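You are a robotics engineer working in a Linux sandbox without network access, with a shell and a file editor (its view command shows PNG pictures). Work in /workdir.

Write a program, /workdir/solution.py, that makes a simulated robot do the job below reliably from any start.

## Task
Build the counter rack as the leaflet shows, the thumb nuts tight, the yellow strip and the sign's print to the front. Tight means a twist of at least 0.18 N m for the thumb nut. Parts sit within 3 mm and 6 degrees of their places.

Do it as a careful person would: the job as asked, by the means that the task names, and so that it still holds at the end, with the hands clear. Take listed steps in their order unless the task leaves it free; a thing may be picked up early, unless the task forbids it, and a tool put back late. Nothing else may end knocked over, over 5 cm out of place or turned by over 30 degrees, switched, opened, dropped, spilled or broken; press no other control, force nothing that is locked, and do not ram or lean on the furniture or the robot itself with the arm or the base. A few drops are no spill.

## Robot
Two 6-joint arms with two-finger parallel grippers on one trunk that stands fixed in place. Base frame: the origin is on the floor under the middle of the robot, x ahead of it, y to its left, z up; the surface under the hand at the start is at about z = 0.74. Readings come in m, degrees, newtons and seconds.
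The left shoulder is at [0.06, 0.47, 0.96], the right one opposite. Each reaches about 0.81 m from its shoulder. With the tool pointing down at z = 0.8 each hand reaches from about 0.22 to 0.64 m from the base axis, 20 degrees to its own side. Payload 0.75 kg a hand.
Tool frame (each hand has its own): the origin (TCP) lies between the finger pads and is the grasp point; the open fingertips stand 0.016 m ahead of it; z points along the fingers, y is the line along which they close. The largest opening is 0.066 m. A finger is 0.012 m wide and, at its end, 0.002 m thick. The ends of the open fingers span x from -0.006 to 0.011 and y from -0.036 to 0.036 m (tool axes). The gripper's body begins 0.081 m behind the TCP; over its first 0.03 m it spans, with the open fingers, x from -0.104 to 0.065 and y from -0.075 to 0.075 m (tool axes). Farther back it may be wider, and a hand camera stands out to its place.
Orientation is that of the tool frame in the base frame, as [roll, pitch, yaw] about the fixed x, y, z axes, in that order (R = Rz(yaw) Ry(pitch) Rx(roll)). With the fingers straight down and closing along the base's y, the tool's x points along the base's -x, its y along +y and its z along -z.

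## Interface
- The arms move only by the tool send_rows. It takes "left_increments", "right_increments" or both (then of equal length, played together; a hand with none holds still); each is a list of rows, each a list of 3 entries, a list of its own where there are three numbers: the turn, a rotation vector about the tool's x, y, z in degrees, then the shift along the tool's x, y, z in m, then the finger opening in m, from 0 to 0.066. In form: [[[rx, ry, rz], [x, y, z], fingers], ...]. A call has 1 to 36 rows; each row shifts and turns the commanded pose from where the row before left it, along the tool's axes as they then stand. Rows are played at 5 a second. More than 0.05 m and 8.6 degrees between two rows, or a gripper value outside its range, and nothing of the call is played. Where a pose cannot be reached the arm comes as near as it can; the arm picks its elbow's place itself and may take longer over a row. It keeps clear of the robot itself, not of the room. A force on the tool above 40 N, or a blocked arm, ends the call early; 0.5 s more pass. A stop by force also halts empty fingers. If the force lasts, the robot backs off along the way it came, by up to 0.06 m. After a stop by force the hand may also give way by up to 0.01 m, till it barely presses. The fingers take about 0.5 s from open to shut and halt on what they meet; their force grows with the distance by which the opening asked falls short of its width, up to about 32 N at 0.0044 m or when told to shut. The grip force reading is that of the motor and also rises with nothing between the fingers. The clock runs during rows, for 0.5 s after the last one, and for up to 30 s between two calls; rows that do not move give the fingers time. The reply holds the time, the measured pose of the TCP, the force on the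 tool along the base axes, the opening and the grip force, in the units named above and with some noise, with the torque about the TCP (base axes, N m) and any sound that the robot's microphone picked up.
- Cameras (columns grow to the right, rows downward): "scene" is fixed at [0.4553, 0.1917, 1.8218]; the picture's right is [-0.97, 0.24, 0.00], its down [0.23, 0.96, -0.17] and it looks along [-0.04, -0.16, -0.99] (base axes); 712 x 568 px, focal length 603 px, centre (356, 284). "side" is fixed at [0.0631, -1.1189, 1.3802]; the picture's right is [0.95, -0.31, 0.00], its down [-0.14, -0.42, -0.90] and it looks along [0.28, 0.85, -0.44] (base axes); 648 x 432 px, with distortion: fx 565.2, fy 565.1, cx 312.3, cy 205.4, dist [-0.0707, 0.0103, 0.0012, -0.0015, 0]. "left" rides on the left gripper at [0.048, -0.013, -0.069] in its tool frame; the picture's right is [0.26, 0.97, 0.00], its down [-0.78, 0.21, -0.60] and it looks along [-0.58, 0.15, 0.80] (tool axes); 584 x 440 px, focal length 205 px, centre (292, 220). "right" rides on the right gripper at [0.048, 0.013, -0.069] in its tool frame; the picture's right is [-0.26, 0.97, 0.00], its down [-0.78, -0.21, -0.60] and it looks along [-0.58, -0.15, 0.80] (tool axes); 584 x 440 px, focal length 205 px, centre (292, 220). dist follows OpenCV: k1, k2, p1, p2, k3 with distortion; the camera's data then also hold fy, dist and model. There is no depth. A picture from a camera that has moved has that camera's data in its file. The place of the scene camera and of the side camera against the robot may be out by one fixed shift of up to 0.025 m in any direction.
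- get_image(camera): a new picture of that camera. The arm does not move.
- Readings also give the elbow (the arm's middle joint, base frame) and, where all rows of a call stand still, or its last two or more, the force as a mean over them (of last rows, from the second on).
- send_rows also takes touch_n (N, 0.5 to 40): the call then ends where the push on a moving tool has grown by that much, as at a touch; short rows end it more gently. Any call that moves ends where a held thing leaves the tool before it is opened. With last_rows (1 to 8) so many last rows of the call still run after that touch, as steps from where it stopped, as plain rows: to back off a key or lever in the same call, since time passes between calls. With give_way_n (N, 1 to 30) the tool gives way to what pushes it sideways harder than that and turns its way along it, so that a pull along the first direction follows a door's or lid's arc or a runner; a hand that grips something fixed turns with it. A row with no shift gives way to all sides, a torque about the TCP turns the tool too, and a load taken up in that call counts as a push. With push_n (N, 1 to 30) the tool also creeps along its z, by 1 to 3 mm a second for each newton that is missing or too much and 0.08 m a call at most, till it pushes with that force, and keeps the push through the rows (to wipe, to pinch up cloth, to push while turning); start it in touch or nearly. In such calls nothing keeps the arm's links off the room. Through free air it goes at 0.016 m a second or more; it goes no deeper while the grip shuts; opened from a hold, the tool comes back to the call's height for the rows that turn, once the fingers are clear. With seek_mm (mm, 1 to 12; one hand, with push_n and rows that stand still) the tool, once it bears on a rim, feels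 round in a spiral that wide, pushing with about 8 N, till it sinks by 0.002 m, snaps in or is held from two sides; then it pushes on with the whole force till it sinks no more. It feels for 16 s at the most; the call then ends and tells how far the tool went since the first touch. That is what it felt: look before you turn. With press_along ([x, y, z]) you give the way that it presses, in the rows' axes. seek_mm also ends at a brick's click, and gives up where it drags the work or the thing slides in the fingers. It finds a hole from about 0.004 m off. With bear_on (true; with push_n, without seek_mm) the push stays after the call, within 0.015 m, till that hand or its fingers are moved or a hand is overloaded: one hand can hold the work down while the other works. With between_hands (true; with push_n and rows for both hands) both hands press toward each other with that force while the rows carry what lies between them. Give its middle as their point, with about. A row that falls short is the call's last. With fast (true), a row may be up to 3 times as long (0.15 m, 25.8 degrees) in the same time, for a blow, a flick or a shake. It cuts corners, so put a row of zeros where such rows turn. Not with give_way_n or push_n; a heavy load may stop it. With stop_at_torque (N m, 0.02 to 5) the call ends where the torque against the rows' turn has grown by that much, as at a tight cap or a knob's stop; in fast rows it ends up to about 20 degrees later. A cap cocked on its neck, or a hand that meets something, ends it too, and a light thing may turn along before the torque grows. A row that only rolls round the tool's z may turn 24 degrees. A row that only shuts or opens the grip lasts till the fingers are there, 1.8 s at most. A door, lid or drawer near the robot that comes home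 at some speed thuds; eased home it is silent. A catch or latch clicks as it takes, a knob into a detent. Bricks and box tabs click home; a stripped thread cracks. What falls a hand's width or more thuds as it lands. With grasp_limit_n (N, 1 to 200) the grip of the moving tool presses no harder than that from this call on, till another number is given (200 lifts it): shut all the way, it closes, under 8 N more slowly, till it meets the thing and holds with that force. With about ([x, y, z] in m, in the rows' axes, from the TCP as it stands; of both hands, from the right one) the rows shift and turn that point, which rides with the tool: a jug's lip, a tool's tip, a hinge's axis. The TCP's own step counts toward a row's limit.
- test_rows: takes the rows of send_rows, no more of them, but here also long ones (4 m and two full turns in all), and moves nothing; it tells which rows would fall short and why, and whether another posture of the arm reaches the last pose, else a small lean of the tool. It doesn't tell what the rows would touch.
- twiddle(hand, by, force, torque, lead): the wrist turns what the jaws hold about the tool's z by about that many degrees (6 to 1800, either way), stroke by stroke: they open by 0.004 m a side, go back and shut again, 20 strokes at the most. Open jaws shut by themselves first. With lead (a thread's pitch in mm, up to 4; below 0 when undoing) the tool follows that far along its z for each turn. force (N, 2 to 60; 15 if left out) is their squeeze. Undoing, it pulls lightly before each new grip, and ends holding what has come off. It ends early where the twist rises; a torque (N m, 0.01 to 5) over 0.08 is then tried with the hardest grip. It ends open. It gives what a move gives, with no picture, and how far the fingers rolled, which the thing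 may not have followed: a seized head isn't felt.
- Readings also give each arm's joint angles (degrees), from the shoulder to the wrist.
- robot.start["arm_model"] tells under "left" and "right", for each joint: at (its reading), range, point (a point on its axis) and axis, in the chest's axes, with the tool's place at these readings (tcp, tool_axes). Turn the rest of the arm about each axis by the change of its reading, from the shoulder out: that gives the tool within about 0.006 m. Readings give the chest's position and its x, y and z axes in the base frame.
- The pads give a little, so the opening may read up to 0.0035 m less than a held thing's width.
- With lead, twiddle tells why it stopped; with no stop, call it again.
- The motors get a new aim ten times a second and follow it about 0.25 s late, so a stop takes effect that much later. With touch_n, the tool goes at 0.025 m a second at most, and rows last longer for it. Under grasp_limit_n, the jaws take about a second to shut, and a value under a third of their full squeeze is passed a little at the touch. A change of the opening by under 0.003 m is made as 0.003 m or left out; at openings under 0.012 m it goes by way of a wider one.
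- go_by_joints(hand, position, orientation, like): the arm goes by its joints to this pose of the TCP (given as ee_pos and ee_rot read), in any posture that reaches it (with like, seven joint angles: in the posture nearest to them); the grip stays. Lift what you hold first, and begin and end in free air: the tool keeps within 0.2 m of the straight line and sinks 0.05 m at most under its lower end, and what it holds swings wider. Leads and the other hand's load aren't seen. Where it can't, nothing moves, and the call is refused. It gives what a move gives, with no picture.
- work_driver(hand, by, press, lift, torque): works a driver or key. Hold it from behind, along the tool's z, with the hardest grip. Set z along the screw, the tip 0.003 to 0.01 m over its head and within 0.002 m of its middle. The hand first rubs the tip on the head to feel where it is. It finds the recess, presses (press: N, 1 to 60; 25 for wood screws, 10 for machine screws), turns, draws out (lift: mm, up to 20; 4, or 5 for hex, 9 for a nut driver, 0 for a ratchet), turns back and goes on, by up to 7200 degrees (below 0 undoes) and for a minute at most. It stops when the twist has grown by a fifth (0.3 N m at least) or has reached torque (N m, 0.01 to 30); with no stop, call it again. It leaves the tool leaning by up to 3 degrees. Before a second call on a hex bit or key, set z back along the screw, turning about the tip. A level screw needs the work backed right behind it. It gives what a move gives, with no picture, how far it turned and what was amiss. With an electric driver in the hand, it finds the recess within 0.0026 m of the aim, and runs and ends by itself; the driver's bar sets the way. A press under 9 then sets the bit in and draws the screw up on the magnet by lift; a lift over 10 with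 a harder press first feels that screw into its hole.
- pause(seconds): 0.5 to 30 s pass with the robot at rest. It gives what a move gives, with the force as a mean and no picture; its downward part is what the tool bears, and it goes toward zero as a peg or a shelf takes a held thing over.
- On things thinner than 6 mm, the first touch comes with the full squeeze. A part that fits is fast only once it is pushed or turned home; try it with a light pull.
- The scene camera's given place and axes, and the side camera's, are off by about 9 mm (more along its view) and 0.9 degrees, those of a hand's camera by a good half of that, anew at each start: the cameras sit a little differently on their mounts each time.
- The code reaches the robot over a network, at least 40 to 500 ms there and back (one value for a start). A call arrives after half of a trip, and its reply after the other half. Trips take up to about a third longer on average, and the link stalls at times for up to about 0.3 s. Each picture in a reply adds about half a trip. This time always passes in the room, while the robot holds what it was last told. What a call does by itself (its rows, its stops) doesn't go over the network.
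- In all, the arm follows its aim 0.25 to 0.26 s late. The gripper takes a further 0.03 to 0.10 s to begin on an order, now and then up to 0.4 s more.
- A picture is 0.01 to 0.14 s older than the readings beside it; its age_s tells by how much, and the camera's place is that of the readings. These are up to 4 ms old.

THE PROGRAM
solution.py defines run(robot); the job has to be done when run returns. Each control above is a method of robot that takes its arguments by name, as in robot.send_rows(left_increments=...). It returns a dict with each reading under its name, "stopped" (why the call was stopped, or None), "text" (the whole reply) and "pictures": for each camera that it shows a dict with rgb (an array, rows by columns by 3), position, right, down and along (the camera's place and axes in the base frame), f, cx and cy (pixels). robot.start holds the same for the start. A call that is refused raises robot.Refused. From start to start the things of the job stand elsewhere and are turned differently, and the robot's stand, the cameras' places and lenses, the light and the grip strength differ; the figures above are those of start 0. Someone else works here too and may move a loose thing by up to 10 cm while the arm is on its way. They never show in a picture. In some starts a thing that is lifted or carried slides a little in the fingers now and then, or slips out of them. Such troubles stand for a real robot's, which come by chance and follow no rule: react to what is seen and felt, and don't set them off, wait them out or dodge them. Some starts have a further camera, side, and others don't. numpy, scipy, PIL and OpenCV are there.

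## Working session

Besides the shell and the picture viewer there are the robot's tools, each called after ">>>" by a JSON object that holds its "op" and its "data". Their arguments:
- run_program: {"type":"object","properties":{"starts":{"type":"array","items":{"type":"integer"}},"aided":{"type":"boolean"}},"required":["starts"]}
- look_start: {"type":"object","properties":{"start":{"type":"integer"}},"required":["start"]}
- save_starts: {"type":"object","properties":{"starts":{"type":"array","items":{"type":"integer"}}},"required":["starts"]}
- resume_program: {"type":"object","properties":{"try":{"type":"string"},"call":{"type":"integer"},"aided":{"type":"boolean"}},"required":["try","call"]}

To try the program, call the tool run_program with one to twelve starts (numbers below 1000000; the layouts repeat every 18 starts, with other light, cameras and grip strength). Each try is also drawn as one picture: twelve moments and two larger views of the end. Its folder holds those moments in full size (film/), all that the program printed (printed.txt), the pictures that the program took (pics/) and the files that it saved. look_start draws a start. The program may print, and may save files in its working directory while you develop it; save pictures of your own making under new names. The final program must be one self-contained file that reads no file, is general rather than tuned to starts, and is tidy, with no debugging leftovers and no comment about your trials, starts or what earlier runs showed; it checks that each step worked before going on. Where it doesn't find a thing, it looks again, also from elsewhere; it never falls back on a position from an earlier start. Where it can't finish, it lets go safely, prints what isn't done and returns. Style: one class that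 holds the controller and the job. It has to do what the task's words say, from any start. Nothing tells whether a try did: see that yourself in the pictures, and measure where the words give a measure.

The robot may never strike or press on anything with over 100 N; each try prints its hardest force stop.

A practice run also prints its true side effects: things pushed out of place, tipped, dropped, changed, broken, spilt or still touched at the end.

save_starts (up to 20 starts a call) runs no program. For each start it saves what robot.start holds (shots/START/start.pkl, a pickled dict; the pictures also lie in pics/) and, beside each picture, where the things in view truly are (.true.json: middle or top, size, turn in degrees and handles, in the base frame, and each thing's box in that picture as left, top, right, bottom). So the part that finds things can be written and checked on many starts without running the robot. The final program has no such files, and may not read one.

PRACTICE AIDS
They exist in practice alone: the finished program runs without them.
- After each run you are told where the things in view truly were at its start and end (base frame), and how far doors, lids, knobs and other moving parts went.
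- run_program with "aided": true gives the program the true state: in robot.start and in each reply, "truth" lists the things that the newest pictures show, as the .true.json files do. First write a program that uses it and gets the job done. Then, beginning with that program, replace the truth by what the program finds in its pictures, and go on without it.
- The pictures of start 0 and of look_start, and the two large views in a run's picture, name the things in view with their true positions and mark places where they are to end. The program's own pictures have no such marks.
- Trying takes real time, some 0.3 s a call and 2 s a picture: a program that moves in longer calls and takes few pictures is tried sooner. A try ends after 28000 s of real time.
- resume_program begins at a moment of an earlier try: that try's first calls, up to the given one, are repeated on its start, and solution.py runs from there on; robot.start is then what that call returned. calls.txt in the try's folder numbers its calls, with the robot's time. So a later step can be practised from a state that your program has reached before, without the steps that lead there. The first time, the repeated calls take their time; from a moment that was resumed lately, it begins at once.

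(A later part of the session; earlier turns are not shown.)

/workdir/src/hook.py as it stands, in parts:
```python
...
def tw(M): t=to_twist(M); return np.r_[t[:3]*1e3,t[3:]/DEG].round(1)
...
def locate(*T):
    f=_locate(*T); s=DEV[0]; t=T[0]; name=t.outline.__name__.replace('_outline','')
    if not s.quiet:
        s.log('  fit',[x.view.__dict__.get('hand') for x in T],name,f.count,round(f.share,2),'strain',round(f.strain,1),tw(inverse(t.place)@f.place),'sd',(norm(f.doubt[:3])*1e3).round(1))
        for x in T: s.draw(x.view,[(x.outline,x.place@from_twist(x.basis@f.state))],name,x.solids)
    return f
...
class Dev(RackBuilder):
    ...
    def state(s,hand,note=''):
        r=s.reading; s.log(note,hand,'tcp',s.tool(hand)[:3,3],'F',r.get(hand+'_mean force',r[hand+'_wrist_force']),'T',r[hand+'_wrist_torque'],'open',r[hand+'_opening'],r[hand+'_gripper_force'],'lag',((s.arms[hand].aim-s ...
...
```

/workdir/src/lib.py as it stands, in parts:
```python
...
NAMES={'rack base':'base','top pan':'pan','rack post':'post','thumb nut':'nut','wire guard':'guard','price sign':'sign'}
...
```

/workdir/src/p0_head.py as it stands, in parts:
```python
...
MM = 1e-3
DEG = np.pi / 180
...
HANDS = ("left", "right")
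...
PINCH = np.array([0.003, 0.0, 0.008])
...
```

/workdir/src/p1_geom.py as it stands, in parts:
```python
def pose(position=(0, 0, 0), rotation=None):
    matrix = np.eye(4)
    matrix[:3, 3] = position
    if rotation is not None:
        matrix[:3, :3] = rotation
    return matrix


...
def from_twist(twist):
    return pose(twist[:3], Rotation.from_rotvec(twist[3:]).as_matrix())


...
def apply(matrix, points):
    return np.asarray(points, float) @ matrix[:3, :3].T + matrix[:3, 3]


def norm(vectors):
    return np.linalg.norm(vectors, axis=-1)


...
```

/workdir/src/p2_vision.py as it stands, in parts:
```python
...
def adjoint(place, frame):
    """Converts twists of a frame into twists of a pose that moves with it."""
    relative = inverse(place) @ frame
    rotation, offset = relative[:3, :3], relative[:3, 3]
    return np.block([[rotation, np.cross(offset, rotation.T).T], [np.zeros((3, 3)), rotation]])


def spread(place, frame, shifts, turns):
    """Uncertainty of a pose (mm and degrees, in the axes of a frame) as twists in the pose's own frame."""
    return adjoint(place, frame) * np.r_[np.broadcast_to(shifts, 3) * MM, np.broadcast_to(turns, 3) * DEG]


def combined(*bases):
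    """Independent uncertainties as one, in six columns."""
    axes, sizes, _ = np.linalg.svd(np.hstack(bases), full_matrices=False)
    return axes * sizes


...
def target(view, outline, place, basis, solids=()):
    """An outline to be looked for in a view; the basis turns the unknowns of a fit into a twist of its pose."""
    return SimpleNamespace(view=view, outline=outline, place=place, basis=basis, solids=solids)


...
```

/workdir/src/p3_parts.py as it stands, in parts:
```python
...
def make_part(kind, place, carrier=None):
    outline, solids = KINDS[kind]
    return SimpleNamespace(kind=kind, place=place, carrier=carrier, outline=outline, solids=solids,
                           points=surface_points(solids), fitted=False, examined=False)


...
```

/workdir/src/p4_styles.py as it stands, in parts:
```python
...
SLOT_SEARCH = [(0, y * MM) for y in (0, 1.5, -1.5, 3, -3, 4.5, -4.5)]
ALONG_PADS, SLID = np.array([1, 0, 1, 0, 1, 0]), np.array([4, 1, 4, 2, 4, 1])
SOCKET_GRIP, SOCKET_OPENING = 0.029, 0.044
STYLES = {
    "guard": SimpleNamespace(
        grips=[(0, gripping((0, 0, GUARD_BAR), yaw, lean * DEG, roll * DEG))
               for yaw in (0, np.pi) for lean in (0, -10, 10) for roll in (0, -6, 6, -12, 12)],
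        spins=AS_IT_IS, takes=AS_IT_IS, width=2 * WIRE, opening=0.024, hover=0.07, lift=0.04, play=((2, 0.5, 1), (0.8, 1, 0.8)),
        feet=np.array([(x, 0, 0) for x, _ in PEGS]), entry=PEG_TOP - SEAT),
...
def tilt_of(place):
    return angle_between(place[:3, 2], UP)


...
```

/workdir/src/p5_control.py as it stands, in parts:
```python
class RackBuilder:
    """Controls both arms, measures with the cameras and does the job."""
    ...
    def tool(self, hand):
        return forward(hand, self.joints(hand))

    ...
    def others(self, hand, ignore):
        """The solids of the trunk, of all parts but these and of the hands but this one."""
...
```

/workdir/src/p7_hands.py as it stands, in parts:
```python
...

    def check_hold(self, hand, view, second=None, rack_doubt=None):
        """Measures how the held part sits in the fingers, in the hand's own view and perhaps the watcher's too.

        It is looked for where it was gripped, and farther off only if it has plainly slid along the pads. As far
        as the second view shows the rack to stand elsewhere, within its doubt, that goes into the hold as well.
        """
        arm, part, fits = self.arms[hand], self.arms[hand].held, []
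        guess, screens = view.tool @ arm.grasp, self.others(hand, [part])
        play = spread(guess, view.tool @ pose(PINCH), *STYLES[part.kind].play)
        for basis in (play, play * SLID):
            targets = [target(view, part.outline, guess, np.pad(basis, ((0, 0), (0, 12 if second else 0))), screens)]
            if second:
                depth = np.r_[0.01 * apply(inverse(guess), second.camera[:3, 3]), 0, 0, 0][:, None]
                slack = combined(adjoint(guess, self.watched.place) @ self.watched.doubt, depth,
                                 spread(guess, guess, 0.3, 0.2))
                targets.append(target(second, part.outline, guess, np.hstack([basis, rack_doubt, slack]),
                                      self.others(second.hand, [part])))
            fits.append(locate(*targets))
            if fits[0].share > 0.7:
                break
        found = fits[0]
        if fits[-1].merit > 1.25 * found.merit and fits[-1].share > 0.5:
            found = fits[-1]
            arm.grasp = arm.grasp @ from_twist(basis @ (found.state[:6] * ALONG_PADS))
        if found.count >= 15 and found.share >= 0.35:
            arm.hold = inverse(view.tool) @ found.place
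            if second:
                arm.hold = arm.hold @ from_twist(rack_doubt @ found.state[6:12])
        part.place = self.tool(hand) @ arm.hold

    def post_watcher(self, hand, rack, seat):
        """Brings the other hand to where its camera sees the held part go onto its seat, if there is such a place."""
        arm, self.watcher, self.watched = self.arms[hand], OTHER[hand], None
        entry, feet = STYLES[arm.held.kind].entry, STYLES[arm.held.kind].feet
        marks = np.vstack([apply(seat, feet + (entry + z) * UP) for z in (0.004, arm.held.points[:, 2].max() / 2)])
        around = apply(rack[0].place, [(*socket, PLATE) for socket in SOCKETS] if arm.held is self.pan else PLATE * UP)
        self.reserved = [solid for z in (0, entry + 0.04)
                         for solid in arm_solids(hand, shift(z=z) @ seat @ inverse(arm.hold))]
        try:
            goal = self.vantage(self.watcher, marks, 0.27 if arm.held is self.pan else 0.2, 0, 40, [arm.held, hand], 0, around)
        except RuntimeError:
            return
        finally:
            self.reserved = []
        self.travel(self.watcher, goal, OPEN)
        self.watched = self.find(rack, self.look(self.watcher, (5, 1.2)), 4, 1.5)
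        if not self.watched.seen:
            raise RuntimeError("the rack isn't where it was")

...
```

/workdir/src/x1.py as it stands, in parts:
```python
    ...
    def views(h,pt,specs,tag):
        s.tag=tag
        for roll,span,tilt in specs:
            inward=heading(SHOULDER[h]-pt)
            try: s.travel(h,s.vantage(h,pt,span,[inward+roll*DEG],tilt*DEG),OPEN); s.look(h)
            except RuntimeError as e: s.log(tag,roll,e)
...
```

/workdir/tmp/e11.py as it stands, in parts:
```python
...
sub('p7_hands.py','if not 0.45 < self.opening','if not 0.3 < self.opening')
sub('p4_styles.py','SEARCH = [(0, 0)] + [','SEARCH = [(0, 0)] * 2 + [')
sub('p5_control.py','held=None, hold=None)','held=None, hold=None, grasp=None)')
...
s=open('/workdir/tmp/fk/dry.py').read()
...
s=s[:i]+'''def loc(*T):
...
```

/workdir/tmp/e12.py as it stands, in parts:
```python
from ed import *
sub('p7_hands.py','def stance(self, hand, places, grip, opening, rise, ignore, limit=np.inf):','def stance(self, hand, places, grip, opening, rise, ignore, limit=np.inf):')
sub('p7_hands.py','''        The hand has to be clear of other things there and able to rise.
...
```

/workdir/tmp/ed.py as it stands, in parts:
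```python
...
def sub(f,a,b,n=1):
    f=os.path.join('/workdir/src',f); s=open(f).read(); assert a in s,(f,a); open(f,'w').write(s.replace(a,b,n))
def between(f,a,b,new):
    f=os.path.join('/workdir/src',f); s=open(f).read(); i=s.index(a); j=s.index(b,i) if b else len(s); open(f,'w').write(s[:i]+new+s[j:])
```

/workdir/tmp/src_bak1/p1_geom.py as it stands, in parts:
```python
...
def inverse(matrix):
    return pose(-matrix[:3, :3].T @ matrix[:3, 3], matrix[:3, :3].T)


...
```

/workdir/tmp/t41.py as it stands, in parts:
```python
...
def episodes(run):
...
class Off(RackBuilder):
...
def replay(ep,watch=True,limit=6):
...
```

View /workdir/runs/033_start21/film.png

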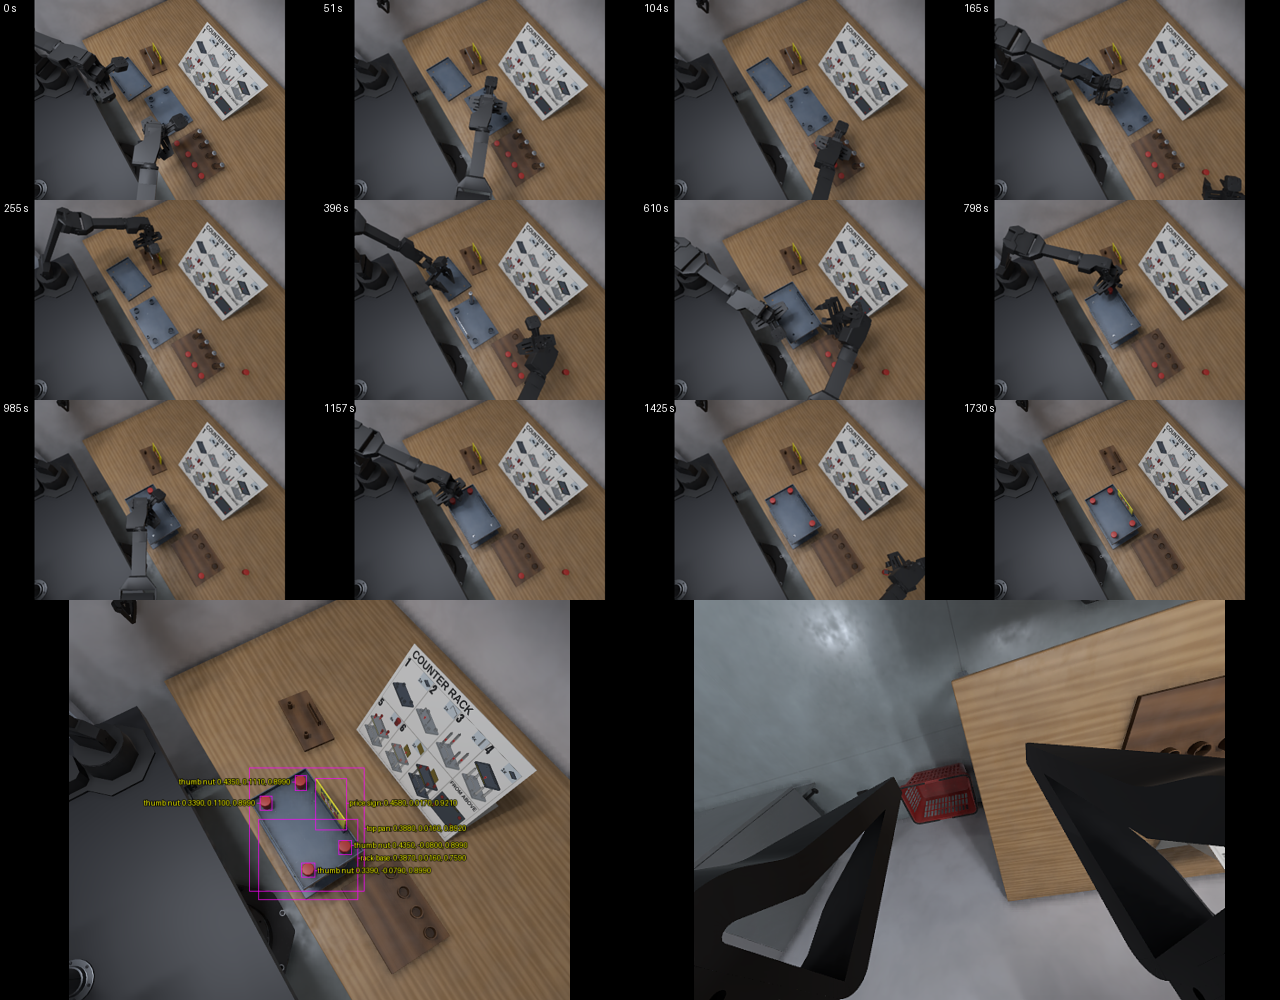

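```bash
cd /workdir/runs; for d in 02[5-9]* 03*; do [ -f $d/log.txt ] && grep -H "left the tool" $d/log.txt | grep STOP | cut -c1-110; done; for d in 033*; do echo $d $(grep -c PICK $d/log.txt) $(grep -h FAULT $d/log.txt | sed 's/\[.fit.*//; s/\[.sort.*//; s/\[.place.*//; s/FAULT//' | cut -c1-70 | tr '\n' ';'); done; ls 033_start36; tail -5 033_start36/printed.txt
```

```text
029_start21/log.txt:[96] STOP send_rows stopped in row 5 (left hand): the held thing left the tool; the comman
033_start29/log.txt:[361] STOP send_rows stopped in row 7 (left hand): the held thing left the tool; the comma
033_start35/log.txt:[280] STOP send_rows stopped in row 6 (left hand): the held thing left the tool; the comma
033_start36/log.txt:[161] STOP send_rows stopped in row 7 (left hand): the held thing left the tool; the comma
033_start36/log.txt:[358] STOP send_rows stopped in row 7 (left hand): the held thing left the tool; the comma
033_start46/log.txt:[448] STOP send_rows stopped in row 5 (left hand): the held thing left the tool; the comma
033_start19 14
033_start20 7 [55] a nut isn't where it was ;[345] the post doesn't go into its place ;[537] the post doesn't go into its place ;[765] the post doesn't go into its place ;[922] the rack isn't where it was ;
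033_start21 14
033_start26 14 [29] a nut isn't where it was ;[87] stopped in row 5 (right hand): the force on the tool passed its ;[161] the rack isn't where it was ;[171] the rack isn't where it was ;[179] the rack isn't where it was ;[800] the sign doesn't stand straight in its place ;
033_start27 16 [495] the right arm fell short on its way ;[605] the nut isn't where it was ;
033_start29 9 [276] there is no grip for the pan ;[359] the rack isn't where it was ;
033_start35 7 [280] stopped in row 6 (left hand): the held thing left the tool; the;
033_start36 11 [78] a nut isn't where it was ;[161] stopped in row 7 (left hand): the held thing left the tool; the;[350] the rack isn't where it was ;[369] the pan isn't where it was ;
033_start40 6 [89] the guard isn't where it was ;[99] the guard isn't where it was ;[109] the guard isn't where it was ;[119] the guard isn't where it was ;[129] the guard isn't where it was ;
033_start42 2 [115] the rack isn't where it was ;[128] the rack isn't where it was ;[152] the rack isn't where it was ;[170] the rack isn't where it was ;[183] the rack isn't where it was ;
033_start43 14 [267] the rack isn't where it was ;
033_start46 7 [128] the rack isn't where it was ;[446] the rack isn't where it was ;
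calls.pkl
calls.txt
ck_findingtheparts.pkl
ck_post1.pkl
ck_post2.pkl
ck_post3.pkl
ck_post4.pkl
ck_sortingthenuts.pkl
ck_thebase.pkl
ck_theguard.pkl
film
film.png
log.txt
pics
printed.txt
solution.py
v000_base.jpg
v039_nut.jpg
v044_nut.jpg
v046_nut.jpg
v057_nut.jpg
v063_nut.jpg
v065_nut.jpg
v090_nut.jpg
v096_nut.jpg
v098_nut.jpg
v109_nut.jpg
v116_nut.jpg
v118_nut.jpg
v129_base.jpg
v131_base.jpg
v135_base.jpg
v152_base.jpg
v154_signboard+.jpg
v156_guard.jpg
v156_signboard+.jpg
v170_guard.jpg
v172_guard.jpg
v177_guard.jpg
v179_base.jpg
v181_base.jpg
v181_guard.jpg
v182_base.jpg
v182_guard.jpg
v184_base.jpg
v184_guard.jpg
v185_base.jpg
v185_guard.jpg
v190_base.jpg
v190_guard.jpg
v191_base.jpg
v191_guard.jpg
v195_base.jpg
v195_guard.jpg
v198_postboard+.jpg
v200_post.jpg
v206_post.jpg
v208_base.jpg
v210_base.jpg
v210_post.jpg
v211_base.jpg
v211_post.jpg
v217_base.jpg
v217_post.jpg
v218_base.jpg
v218_post.jpg
v223_base.jpg
v223_post.jpg
v224_base.jpg
v224_post.jpg
v228_base.jpg
v228_post.jpg
v230_post.jpg
v236_post.jpg
v238_base.jpg
v240_base.jpg
v240_post.jpg
v241_base.jpg
v241_post.jpg
v245_base.jpg
v245_post.jpg
v246_base.jpg
v246_post.jpg
v251_base.jpg
v251_post.jpg
v252_base.jpg
v252_post.jpg
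v256_base.jpg
v256_post.jpg
v258_post.jpg
v264_post.jpg
v266_base.jpg
v268_base.jpg
v268_post.jpg
v269_base.jpg
v269_post.jpg
v272_base.jpg
v272_post.jpg
v273_base.jpg
v273_post.jpg
v277_base.jpg
v277_post.jpg
v278_base.jpg
v278_post.jpg
v283_base.jpg
v283_post.jpg
v284_base.jpg
v284_post.jpg
v288_base.jpg
v288_post.jpg
v290_post.jpg
v296_post.jpg
v298_base.jpg
v300_base.jpg
v300_post.jpg
v301_base.jpg
v301_post.jpg
v305_base.jpg
v305_post.jpg
v306_base.jpg
v306_post.jpg
v310_base.jpg
v310_post.jpg
v311_base.jpg
v311_post.jpg
v316_base.jpg
v316_post.jpg
v317_base.jpg
v317_post.jpg
v321_base.jpg
v321_post.jpg
v323_pan.jpg
v325_pan.jpg
v330_pan.jpg
v332_base+.jpg
v334_base+.jpg
v334_pan.jpg
v335_base+.jpg
v335_pan.jpg
v339_base+.jpg
v339_pan.jpg
v340_base+.jpg
v340_pan.jpg
v343_base+.jpg
v343_pan.jpg
v344_base+.jpg
v344_pan.jpg
v349_base+.jpg
v350_base+.jpg
v369_pan.jpg
views.pkl
    if s.faults>s.max_faults: raise KeyboardInterrupt
                              ^^^^^^^^^^^^^^^^^^^^^^^
KeyboardInterrupt

real 1218 cpu 124 calls 369
```

```bash
cd /workdir/runs; grep -v "settle" 029_start21/log.txt | grep -B6 -A3 "left the tool" | cut -c1-200; for s in 29 35 36; do echo; grep -v "settle\|  fit" 033_start$s/log.txt | grep -B5 -A1 "STOP.*left the tool" | cut -c1-180; done
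```

```text
[88] CHECKPOINT thebase
[88] ===== the guard t 242.3 cpu 36
[90]   fit left signboard+ 188 0.7 strain 1.1 [ 2.5  4.  -0.1 -0.2 -0.  -0.2] sd [0.1 0.2 0.2]
[90]   fit left signboard+ 82 0.41 strain 0.8 [-2.5 -4.  -0.  -0.   0.  -0.2] sd [0.3 0.2 0.2]
[90] PICK guard left cost 0.1 lean 0 0 [-13.  46.  67.  -0.  68.  84.] [-60.  46.  66.   0.  69.  30.] to [0.3295 0.0096 0.7563]
[92]   fit left guard 66 0.71 strain 0.7 [-0.1 -0.8 -0.2 -0.   0.   1.1] sd [0.4 0.3 1.4]
[96] STOP send_rows stopped in row 5 (left hand): the held thing left the tool; the commanded pose is now the measured one
[96] FAULT stopped in row 5 (left hand): the held thing left the tool; the commanded pose is now the measured one ['fit_guard', 'mount', 'pick', 'pick', 'rise', 'move', 'follow', 'play', 'send']
[103] SURVEY edge 0.29200000000000004 leaflet [0.708 0.038] [('base', [9, -5, 0, 1]), ('pan', [7, -5, 0, 1]), ('post board', [0.488, -0.257, 0.752]), ('sign board', [0.598, 0.35, 0.757]), ('nut', [6, 
[105]   fit left guard 91 0.76 strain 0.2 [-0.4  0.3  0.2  0.  -0.  -0.2] sd [0.3 0.5 0.5]
[105]   fit left guard 91 0.76 strain 0.2 [ 0.4 -0.3  0.2 -0.   0.  -0.2] sd [0.3 0.5 0.5]

[347] miss pan [ 2.6 -0.1  5.1 -6.2  0.1 -0.6] TRUE (array([  2.9,  -3.1, 158. ]), 'tilt', 5, 'yaw', -1, [0.879, 0.916])
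[350] miss pan [-8.2  0.8  4.  -7.5  0.5 -0. ] TRUE (array([ -0.1,  -4. , 159. ]), 'tilt', 7, 'yaw', -1, [0.879, 0.92])
[354] LOWER 4 of 4 16.4 F [1.4, -3.0, 3.0]
[356] miss pan [-7.1  0.8 -3.2 -0.7  0.1 -0.2] TRUE (array([  0.9,  -4. , 152. ]), 'tilt', 0, 'yaw', -1, [0.881, 0.903])
[359] FAULT the rack isn't where it was ['fit_pan', 'mount', 'insert', 'measure', 'watch']
[361] STOP send_rows stopped in row 7 (left hand): the held thing left the tool; the commanded pose is now the measured one
[380] SURVEY edge 0.272 leaflet [0.688 0.036] [('base', [-10, 3, 0, -1]), ('pan', [-13, 10, 17, 0]), ('post board', [0.477, -0.251, 0.752]), ('sign board', [0.587, 0.364, 0.757]), 

[264] miss pan [ 0.7  0.3 15.1 -0.8 -0.8 -0.2] TRUE (array([  0.,  -1., 167.]), 'tilt', 3, 'yaw', 0, [0.892, 0.922])
[269] miss pan [ 1.6 -0.2 19.  -1.9  0.2  0.6] TRUE (array([  0.,  -1., 170.]), 'tilt', 2, 'yaw', 0, [0.896, 0.923])
[273] miss pan [-0.4 -2.2 35.5 11.9  1.7  0.5] TRUE (array([ -1.,  -2., 169.]), 'tilt', 0, 'yaw', 0, [0.898, 0.921])
[277] LOWER 4 of 4 14.6 F [-0.6, 1.8, 2.8]
[279] miss pan [ 0.6 -0.6 13.   7.3 -3.3 -0.3] TRUE (array([ -1.,  -2., 165.]), 'tilt', 8, 'yaw', -1, [0.877, 0.933])
[280] STOP send_rows stopped in row 6 (left hand): the held thing left the tool; the commanded pose is now the measured one
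[280] FAULT stopped in row 6 (left hand): the held thing left the tool; the commanded pose is now the measured one ['fit_pan', 'mount', 'insert', 'move', 'follow', 'play', 'send']

[149] SLID [7, 2, 0, 1] 4 True [0.407 0.019] -94
[150] SURVEY edge 0.228 leaflet [0.644 0.024] [('base', [2, 2, 0, 1]), ('pan', [-4, 1, 0, 1]), ('post board', [0.442, -0.254, 0.752]), ('sign board', [0.523, 0.314, 0.757]), ('nut'
[152] CHECKPOINT thebase
[152] ===== the guard t 440.2 cpu 80
[154] PICK guard left cost 0.1 lean 0 0 [-20.  33.  90.   0.  56.  77.] [-59.  44.  69.  -0.  67.  35.] to [0.333  0.0232 0.7561]
[161] STOP send_rows stopped in row 7 (left hand): the held thing left the tool; the commanded pose is now the measured one
[161] FAULT stopped in row 7 (left hand): the held thing left the tool; the commanded pose is now the measured one ['fit_guard', 'mount', 'pick', 'pick', 'rise', 'move', 'follow', 
--
[344] miss pan [ 0.1  0.4 18.9 -0.1  0.1 -0.1] TRUE (array([ -1.1,   0.9, 171. ]), 'tilt', 0, 'yaw', 0, [0.899, 0.923])
[348] LOWER 4 of 4 19.1 F [0.9, -1.5, 1.1]
[350] FAULT the rack isn't where it was ['fit_pan', 'mount', 'insert', 'measure', 'watch']
[354] STOP send_rows stopped in row 20 (left hand): the force on the tool passed its limit at 40 N (the readings are from after the stop); the commanded pose is now the me
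[354] SURVEY edge 0.228 leaflet [0.644 0.024] [('base', [2, 3, 0, 1]), ('pan', [-34, -605, -82, -70]), ('post board', [3, 1, 0, 0]), ('sign board', [-2, 3, 0, 1]), ('nut', [3, 0, 0
[358] STOP send_rows stopped in row 7 (left hand): the held thing left the tool; the commanded pose is now the measured one
[358] EXTRA send_rows {'heard': 'thud'}
```

```bash
cd /workdir/tmp; cat > t60.py <<'E'
import sys,glob,pickle
exec(open('/workdir/src/lib.py').read())
for run in sorted(glob.glob('/workdir/runs/029_start*')+glob.glob('/workdir/runs/033_start*')):
    V=pickle.load(open(run+'/views.pkl','rb')); eps=[]; held=None
    for v in V:
        h=[h for h in HANDS if v['hold'][h]]; k=(h[0],v['hold'][h[0]][0]) if h else None
        if k and k!=held: eps.append((k,v['hold'][k[0]][1],[]))
        held=k
        if k and v['hand']==k[0]:
            P=make_part(k[1],np.eye(4)); c=(P.points.min(0)+P.points.max(0))/2; H=eps[-1][1]; tool=v['tools'][k[0]]; exp=apply(tool@H,c)
            T=sorted([t for t in v['truth'] or [] if NAMES.get(t['name'])==k[1]],key=lambda t:norm(np.array(t['centre'])-exp))
            if T and norm(np.array(T[0]['centre'])-exp)<.05: eps[-1][2].append((v['n'],((np.array(T[0]['centre'])-exp)*1e3).round().astype(int).tolist(),round(T[0]['tilt']-tilt_of(tool@H)/DEG)))
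    for k,H,L in eps:
        if k[1]!='pan' and L and max(abs(l[1][2]) for l in L[:3])>3: print(run[-11:],k,L[:6])
    print(run[-11:],len(eps),end='; ')
E
python3 t60.py
```

```text
029_start19 0; 029_start20 1; 029_start21 ('right', 'nut') [(48, [-7, 4, 3], 1), (50, [-3, 7, 4], 0)]
029_start21 ('right', 'post') [(191, [-6, 6, 4], 0), (195, [-8, 5, 2], 1), (199, [-7, 5, 3], -1), (204, [-7, 5, 3], -1), (208, [-8, 4, 3], -1)]
029_start21 ('right', 'post') [(221, [-5, 6, 5], -1), (225, [-8, 4, 3], 1), (230, [-8, 4, 3], 1), (235, [-8, 3, 3], 1), (239, [-7, 4, 3], 1)]
029_start21 ('right', 'nut') [(583, [-3, 8, 5], 0), (585, [-8, 4, 2], -1), (596, [-8, 4, 2], -1)]
029_start21 14; 029_start23 ('right', 'nut') [(48, [-4, -2, 4], 0), (50, [-4, -2, 2], 0)]
029_start23 14; 029_start26 0; 029_start27 0; 029_start29 ('left', 'guard') [(135, [11, -8, 5], 0), (139, [8, -6, -4], 1), (144, [9, -8, -3], -1), (150, [8, -9, -3], -1), (154, [8, -8, -3], -1), (159, [8, -9, -4], -1)]
029_start29 4; 029_start30 ('right', 'post') [(219, [-5, -2, 3], 0), (223, [-5, 0, 4], 0), (229, [-4, 0, 4], 0), (233, [-5, 0, 4], 0)]
029_start30 ('left', 'sign') [(742, [-4, -2, 4], 0), (747, [-5, -2, 3], 0), (752, [-5, -2, 2], 0), (755, [-5, -1, 2], 0), (759, [-4, -2, 2], 0)]
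029_start30 14; 029_start31 ('right', 'post') [(247, [1, -8, 3], 1), (251, [3, -6, 4], 0), (255, [3, -6, 3], 0), (259, [4, -6, 3], 0), (263, [3, -6, 3], 0)]
029_start31 15; 029_start33 ('right', 'nut') [(654, [5, 1, 1], -1), (658, [3, -1, 4], 0)]
029_start33 14; 029_start35 2; 029_start36 0; 033_start19 14; 033_start20 ('right', 'post') [(180, [9, 4, -19], 0), (184, [3, 6, -18], 0), (193, [0, 5, -17], 0), (202, [0, -2, -15], 3), (210, [-7, -5, -15], -1), (218, [-10, -9, -15], -10)]
033_start20 ('right', 'post') [(809, [6, 2, -1], 1), (813, [2, 1, 4], -1), (819, [2, 1, 3], -1), (825, [2, 2, 4], 0)]
033_start20 ('right', 'post') [(866, [7, 2, 1], 1), (870, [6, 2, 4], 0), (874, [6, 2, 3], -1), (878, [5, 2, 3], 0), (882, [5, 3, 4], 1), (886, [6, 3, 4], 0)]
033_start20 7; 033_start21 14; 033_start26 ('right', 'post') [(252, [-2, -5, 0], 0), (256, [-2, -3, 3], 0), (261, [-2, -3, 4], 0), (267, [-3, -2, 3], 0)]
033_start26 ('right', 'post') [(309, [-4, -6, 0], 1), (313, [-3, -3, 4], 0), (318, [-3, -3, 3], 0), (324, [-2, -3, 4], 0)]
033_start26 14; 033_start27 15; 033_start29 9; 033_start35 7; 033_start36 ('right', 'nut') [(44, [-1, -1, 5], 11), (46, [-3, -4, 3], 11)]
033_start36 ('right', 'nut') [(63, [-4, -5, 0], 0), (65, [-5, -7, -4], 0)]
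033_start36 10; 033_start40 1; 033_start42 2; 033_start43 ('left', 'sign') [(674, [1, -7, 3], 0), (679, [-3, -5, 4], 0), (683, [-3, -5, 4], 0), (689, [-4, -6, 4], 1)]
033_start43 14; 033_start46 ('left', 'guard') [(126, [7, -13, 0], 0), (140, [-3, -5, -7], -1), (146, [-3, -4, -7], 0), (150, [-3, -4, -7], -1), (156, [-3, -5, -7], 1)]
033_start46 ('right', 'post') [(263, [-8, -9, 4], 3), (267, [-5, -7, 2], 1), (271, [-5, -7, 2], -4), (274, [-5, -7, 2], -2), (280, [-5, -7, 2], -3), (285, [-6, -6, 2], -2)]
033_start46 7; 
```

```bash
cd /workdir/tmp; cat > e1.py <<'E'
exec(open('ed.py').read())
between('p7_hands.py',"    def check_hold(","    def post_watcher(",'''    def fit_held(self, view, guess, basis, second, rack_doubt):
        """Fits the held part to its hand's view, and to the watcher's if there is one."""
        part = self.arms[view.hand].held
        targets = [target(view, part.outline, guess, np.pad(basis, ((0, 0), (0, 12 if second else 0))),
                          self.others(view.hand, [part]))]
        if second:
            depth = np.r_[0.01 * apply(inverse(guess), second.camera[:3, 3]), 0, 0, 0][:, None]
            slack = combined(adjoint(guess, self.watched.place) @ self.watched.doubt, depth,
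                             spread(guess, guess, 0.3, 0.2))
            targets.append(target(second, part.outline, guess, np.hstack([basis, rack_doubt, slack]),
                                  self.others(second.hand, [part])))
        found = locate(*targets)
        found.grasp = inverse(view.tool) @ guess @ from_twist(basis @ (found.state[:6] * ALONG_PADS))
        return found

    def check_hold(self, hand, view, second=None, rack_doubt=None):
        """Measures how the held part sits in the fingers, in the hand's own view and perhaps the watcher's too.

        It is taken to be where it was gripped unless it has plainly slid along the pads. As far as the second
        view shows the rack to stand elsewhere, within its doubt, that goes into the hold as well.
        """
        arm, part, fits = self.arms[hand], self.arms[hand].held, []
        for slide, looseness in SLIDES:
            guess = view.tool @ pose(-slide * view.tool[2, :3] * ALONG_PADS[:3]) @ arm.grasp
            play = spread(guess, view.tool @ pose(PINCH), *STYLES[part.kind].play)
            fits.append(self.fit_held(view, guess, play * looseness, second, rack_doubt))
            if fits[0].share > GATE:
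                break
        found, best = fits[0], max(fits, key=lambda option: option.merit)
        self.fits=fits
        if best.merit > RATIO * found.merit and best.share > 0.5:
            found, arm.grasp = best, best.grasp
        if found.count >= 15 and found.share >= 0.35:
            arm.hold = inverse(view.tool) @ found.place
            if second:
                arm.hold = arm.hold @ from_twist(rack_doubt @ found.state[6:12])
        part.place = self.tool(hand) @ arm.hold

''')
sub('p4_styles.py',"ALONG_PADS, SLID = np.array([1, 0, 1, 0, 1, 0]), np.array([4, 1, 4, 2, 4, 1])","""ALONG_PADS = np.array([1, 0, 1, 0, 1, 0])
SLIDES = [(0, 1)] + [(drop * MM, np.array([3, 1, 3, 2, 3, 1])) for drop in (-6, 0, 6, 12, 18)]
GATE,RATIO=1,1.25""")
E
cat ed.py; python3 e1.py
cat > t61.py <<'E'
__name__='x'
exec(open('/workdir/tmp/t41.py').read())
_ch=RackBuilder.check_hold; LOG=[]
def ch(s,hand,view,second=None,rd=None):
    g=s.arms[hand].grasp; _ch(s,hand,view,second,rd); F=s.fits; b=max(F,key=lambda f:f.merit)
    LOG.append((view.n,second is not None,round(F[0].share,2),round(b.share,2),round(b.merit/max(F[0].merit,1e-9),2),tw(b.grasp@inverse(g))[[0,2,4]]))
Off.check_hold=ch
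for run in sorted(os.path.basename(f) for f in glob.glob('/workdir/runs/033_start*'))[int(sys.argv[1])::2]:
    for ep in episodes(run):
        if ep['kind']=='pan': continue
        LOG.clear()
        try: first,res,s=replay(ep,1,2)
        except Exception as e: print(run,ep['kind'],repr(e)); continue
        if max(l[4] for l in LOG)>1.12: print(run[4:],ep['kind'],*LOG,[r[1] for r in res],sep='\n     ')
E
(python3 t61.py 0 > o0.txt 2>&1 & python3 t61.py 1 > o1.txt 2>&1; wait); cat o0.txt o1.txt | cut -c1-150
```

```text
import os
def sub(f,a,b,n=1):
    f=os.path.join('/workdir/src',f); s=open(f).read(); assert a in s,(f,a); open(f,'w').write(s.replace(a,b,n))
def between(f,a,b,new):
    f=os.path.join('/workdir/src',f); s=open(f).read(); i=s.index(a); j=s.index(b,i) if b else len(s); open(f,'w').write(s[:i]+new+s[j:])
start19
     post
     (154, False, 0.86, 0.95, 1.23, array([-0.28, -0.87, -0.73]))
     (158, True, 0.88, 0.89, 1.04, array([ 0.12, -1.22, -1.03]))
     (162, True, 0.88, 0.89, 1.02, array([-0.16, -0.87, -0.78]))
     [array([0.4, 0.6, 0.9]), array([-0. ,  0.9,  1.3])]
start43
     post
     (128, False, 0.65, 0.72, 1.22, array([-1.69,  1.94,  0.93]))
     (132, True, 0.8, 0.8, 1.02, array([-1.51,  2.16,  0.95]))
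     (136, True, 0.71, 0.76, 1.15, array([-1.47,  2.14,  1.01]))
     [array([2.6, 0.2, 0. ]), array([-1.2, -1.3,  1.2])]
start20
     guard
     (137, False, 0.81, 0.91, 1.19, array([-0.82, -1.04,  1.04]))
     (141, True, 0.82, 0.85, 1.06, array([0.14, 0.15, 0.29]))
     (148, True, 0.78, 0.78, 1.02, array([-0.2 , -0.36, -0.39]))
     [array([-0.3,  0.3,  0.3]), array([-0.5, -0.6, -0.4])]
start20
     post
     (180, False, 0.58, 0.86, 1.94, array([ 9.59, 15.63,  0.55]))
     (184, True, 0.88, 0.88, 1.01, array([-0.7 ,  1.08, -0.53]))
     (193, True, 0.92, 0.92, 1.0, array([-0.6 ,  0.16,  1.45]))
     [array([-0.9, -0.4,  1.5]), array([-1.4, -0.5, -0.4])]
start26
     guard
     (159, False, 0.84, 0.84, 1.0, array([-2.91, -0.24, -0.44]))
     (189, True, 0.68, 0.75, 1.2, array([-0.16, -2.97,  0.06]))
     (195, True, 0.76, 0.78, 1.04, array([-0.93, -1.93, -1.  ]))
     [array([ 1. , -0.4, -0.1]), array([ 0.4, -1.1, -0.1])]
start26
     post
     (281, False, 0.84, 0.84, 1.0, array([ 0.25, -0.29, -0.29]))
     (285, True, 0.76, 0.84, 1.2, array([ 0.42, -2.37, -0.2 ]))
     (291, True, 0.89, 0.89, 1.0, array([-0.21, -1.11,  0.07]))
     [array([-0.3,  0.3, -3.5]), array([-1.3,  0.4, -0.5])]
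start26
     post
     (309, False, 0.71, 0.71, 1.0, array([-0.03, -0.03, -0.03]))
     (313, True, 0.65, 0.74, 1.24, array([ 0.15, -3.94,  0.24]))
     (318, True, 0.73, 0.8, 1.17, array([ 0.13, -3.56,  0.21]))
     [array([-1.6, -0.6, -4. ]), array([-0.8, -0.4, -2.6])]
start29
     guard
     (134, False, 0.87, 0.87, 1.0, array([-1.52,  0.05,  0.27]))
     (138, True, 0.59, 0.63, 1.16, array([-0.57,  1.87, -0.42]))
     (141, True, 0.59, 0.59, 1.01, array([-1.24, -0.07, -0.68]))
     [array([-1.4,  0.7,  0.4]), array([-1.5,  0.6, -0.5])]
start29
     post
     (223, False, 0.8, 0.84, 1.1, array([-0.87, -0.05, -0.33]))
     (227, True, 0.69, 0.71, 1.04, array([-0.18, -0.79,  0.6 ]))
     (231, True, 0.69, 0.76, 1.27, array([ 0.1 , -0.87, -0.85]))
     [array([-1. , -1. , -0.1]), array([-0.2,  0.7, -0.2])]
start36
     guard
     (177, False, 0.75, 0.82, 1.2, array([-2.73, -1.22, -0.41]))
     (181, True, 0.8, 0.82, 1.07, array([-1.47, -1.18, -0.9 ]))
     (184, True, 0.72, 0.77, 1.08, array([ 1.38,  1.19, -2.45]))
     [array([ 1.2, -0.7,  0.4]), array([ 0.6, -1. , -0.9])]
start36
     post
     (264, False, 0.95, 0.97, 1.06, array([-0.44,  0.56, -0.12]))
     (268, True, 0.82, 0.89, 1.16, array([ 0.67, -1.64, -0.51]))
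     (272, True, 0.83, 0.83, 1.01, array([ 0.6 , -0.74,  0.58]))
     [array([ 0.2,  0.3, -2.6]), array([-0.2, -0.5,  0.1])]
start36
     post
     (296, False, 0.92, 0.92, 1.0, array([-0.21,  0.21, -0.16]))
     (300, True, 0.78, 0.88, 1.27, array([ 0.75, -1.91, -0.37]))
     (305, True, 0.89, 0.89, 1.0, array([-0.17,  0.29,  0.05]))
     [array([ 1. , -0.3,  1.6]), array([-0.6,  0.7,  1.3])]
start42
     guard
     (95, False, 0.81, 0.84, 1.08, array([ 0.29, -0.1 ,  0.02]))
     (99, True, 0.64, 0.76, 1.44, array([-0.28, -0.63,  0.52]))
     (105, True, 0.67, 0.67, 1.0, array([-0.07,  0.01,  0.06]))
     [array([0.2, 0.3, 1.2]), array([0.1, 0.5, 1. ])]
start46
     guard
     (126, False, 0.86, 0.86, 1.0, array([-0.24,  0.08,  0.29]))
     (140, True, 0.69, 0.8, 1.36, array([-0.18,  5.69,  0.04]))
     (146, True, 0.87, 0.87, 1.0, array([0.21, 1.41, 0.16]))
     [array([ 0.8, -1. ,  0.5]), array([ 1.5, -1. , -2.9])]
start46
     post
     (263, False, 0.74, 0.74, 1.0, array([ 0.14, -0.18, -0.5 ]))
     (267, True, 0.93, 0.93, 1.02, array([-0.27, -0.35, -3.24]))
     (271, True, 0.81, 0.93, 1.3, array([-0.48, -0.02, -3.1 ]))
     [array([ 0.6, -0.7,  0. ]), array([ 0.1, -0.3, -1. ])]
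start46
     post
     (397, False, 0.94, 0.94, 1.0, array([-0.36,  0.54,  0.24]))
     (401, True, 0.74, 0.82, 1.19, array([-0.69, -2.78, -0.55]))
     (405, True, 0.72, 0.83, 1.29, array([-0.72, -2.03, -0.49]))
     [array([-0.3, -0.1, -0.9]), array([-0.3,  0.6,  0.6])]
```

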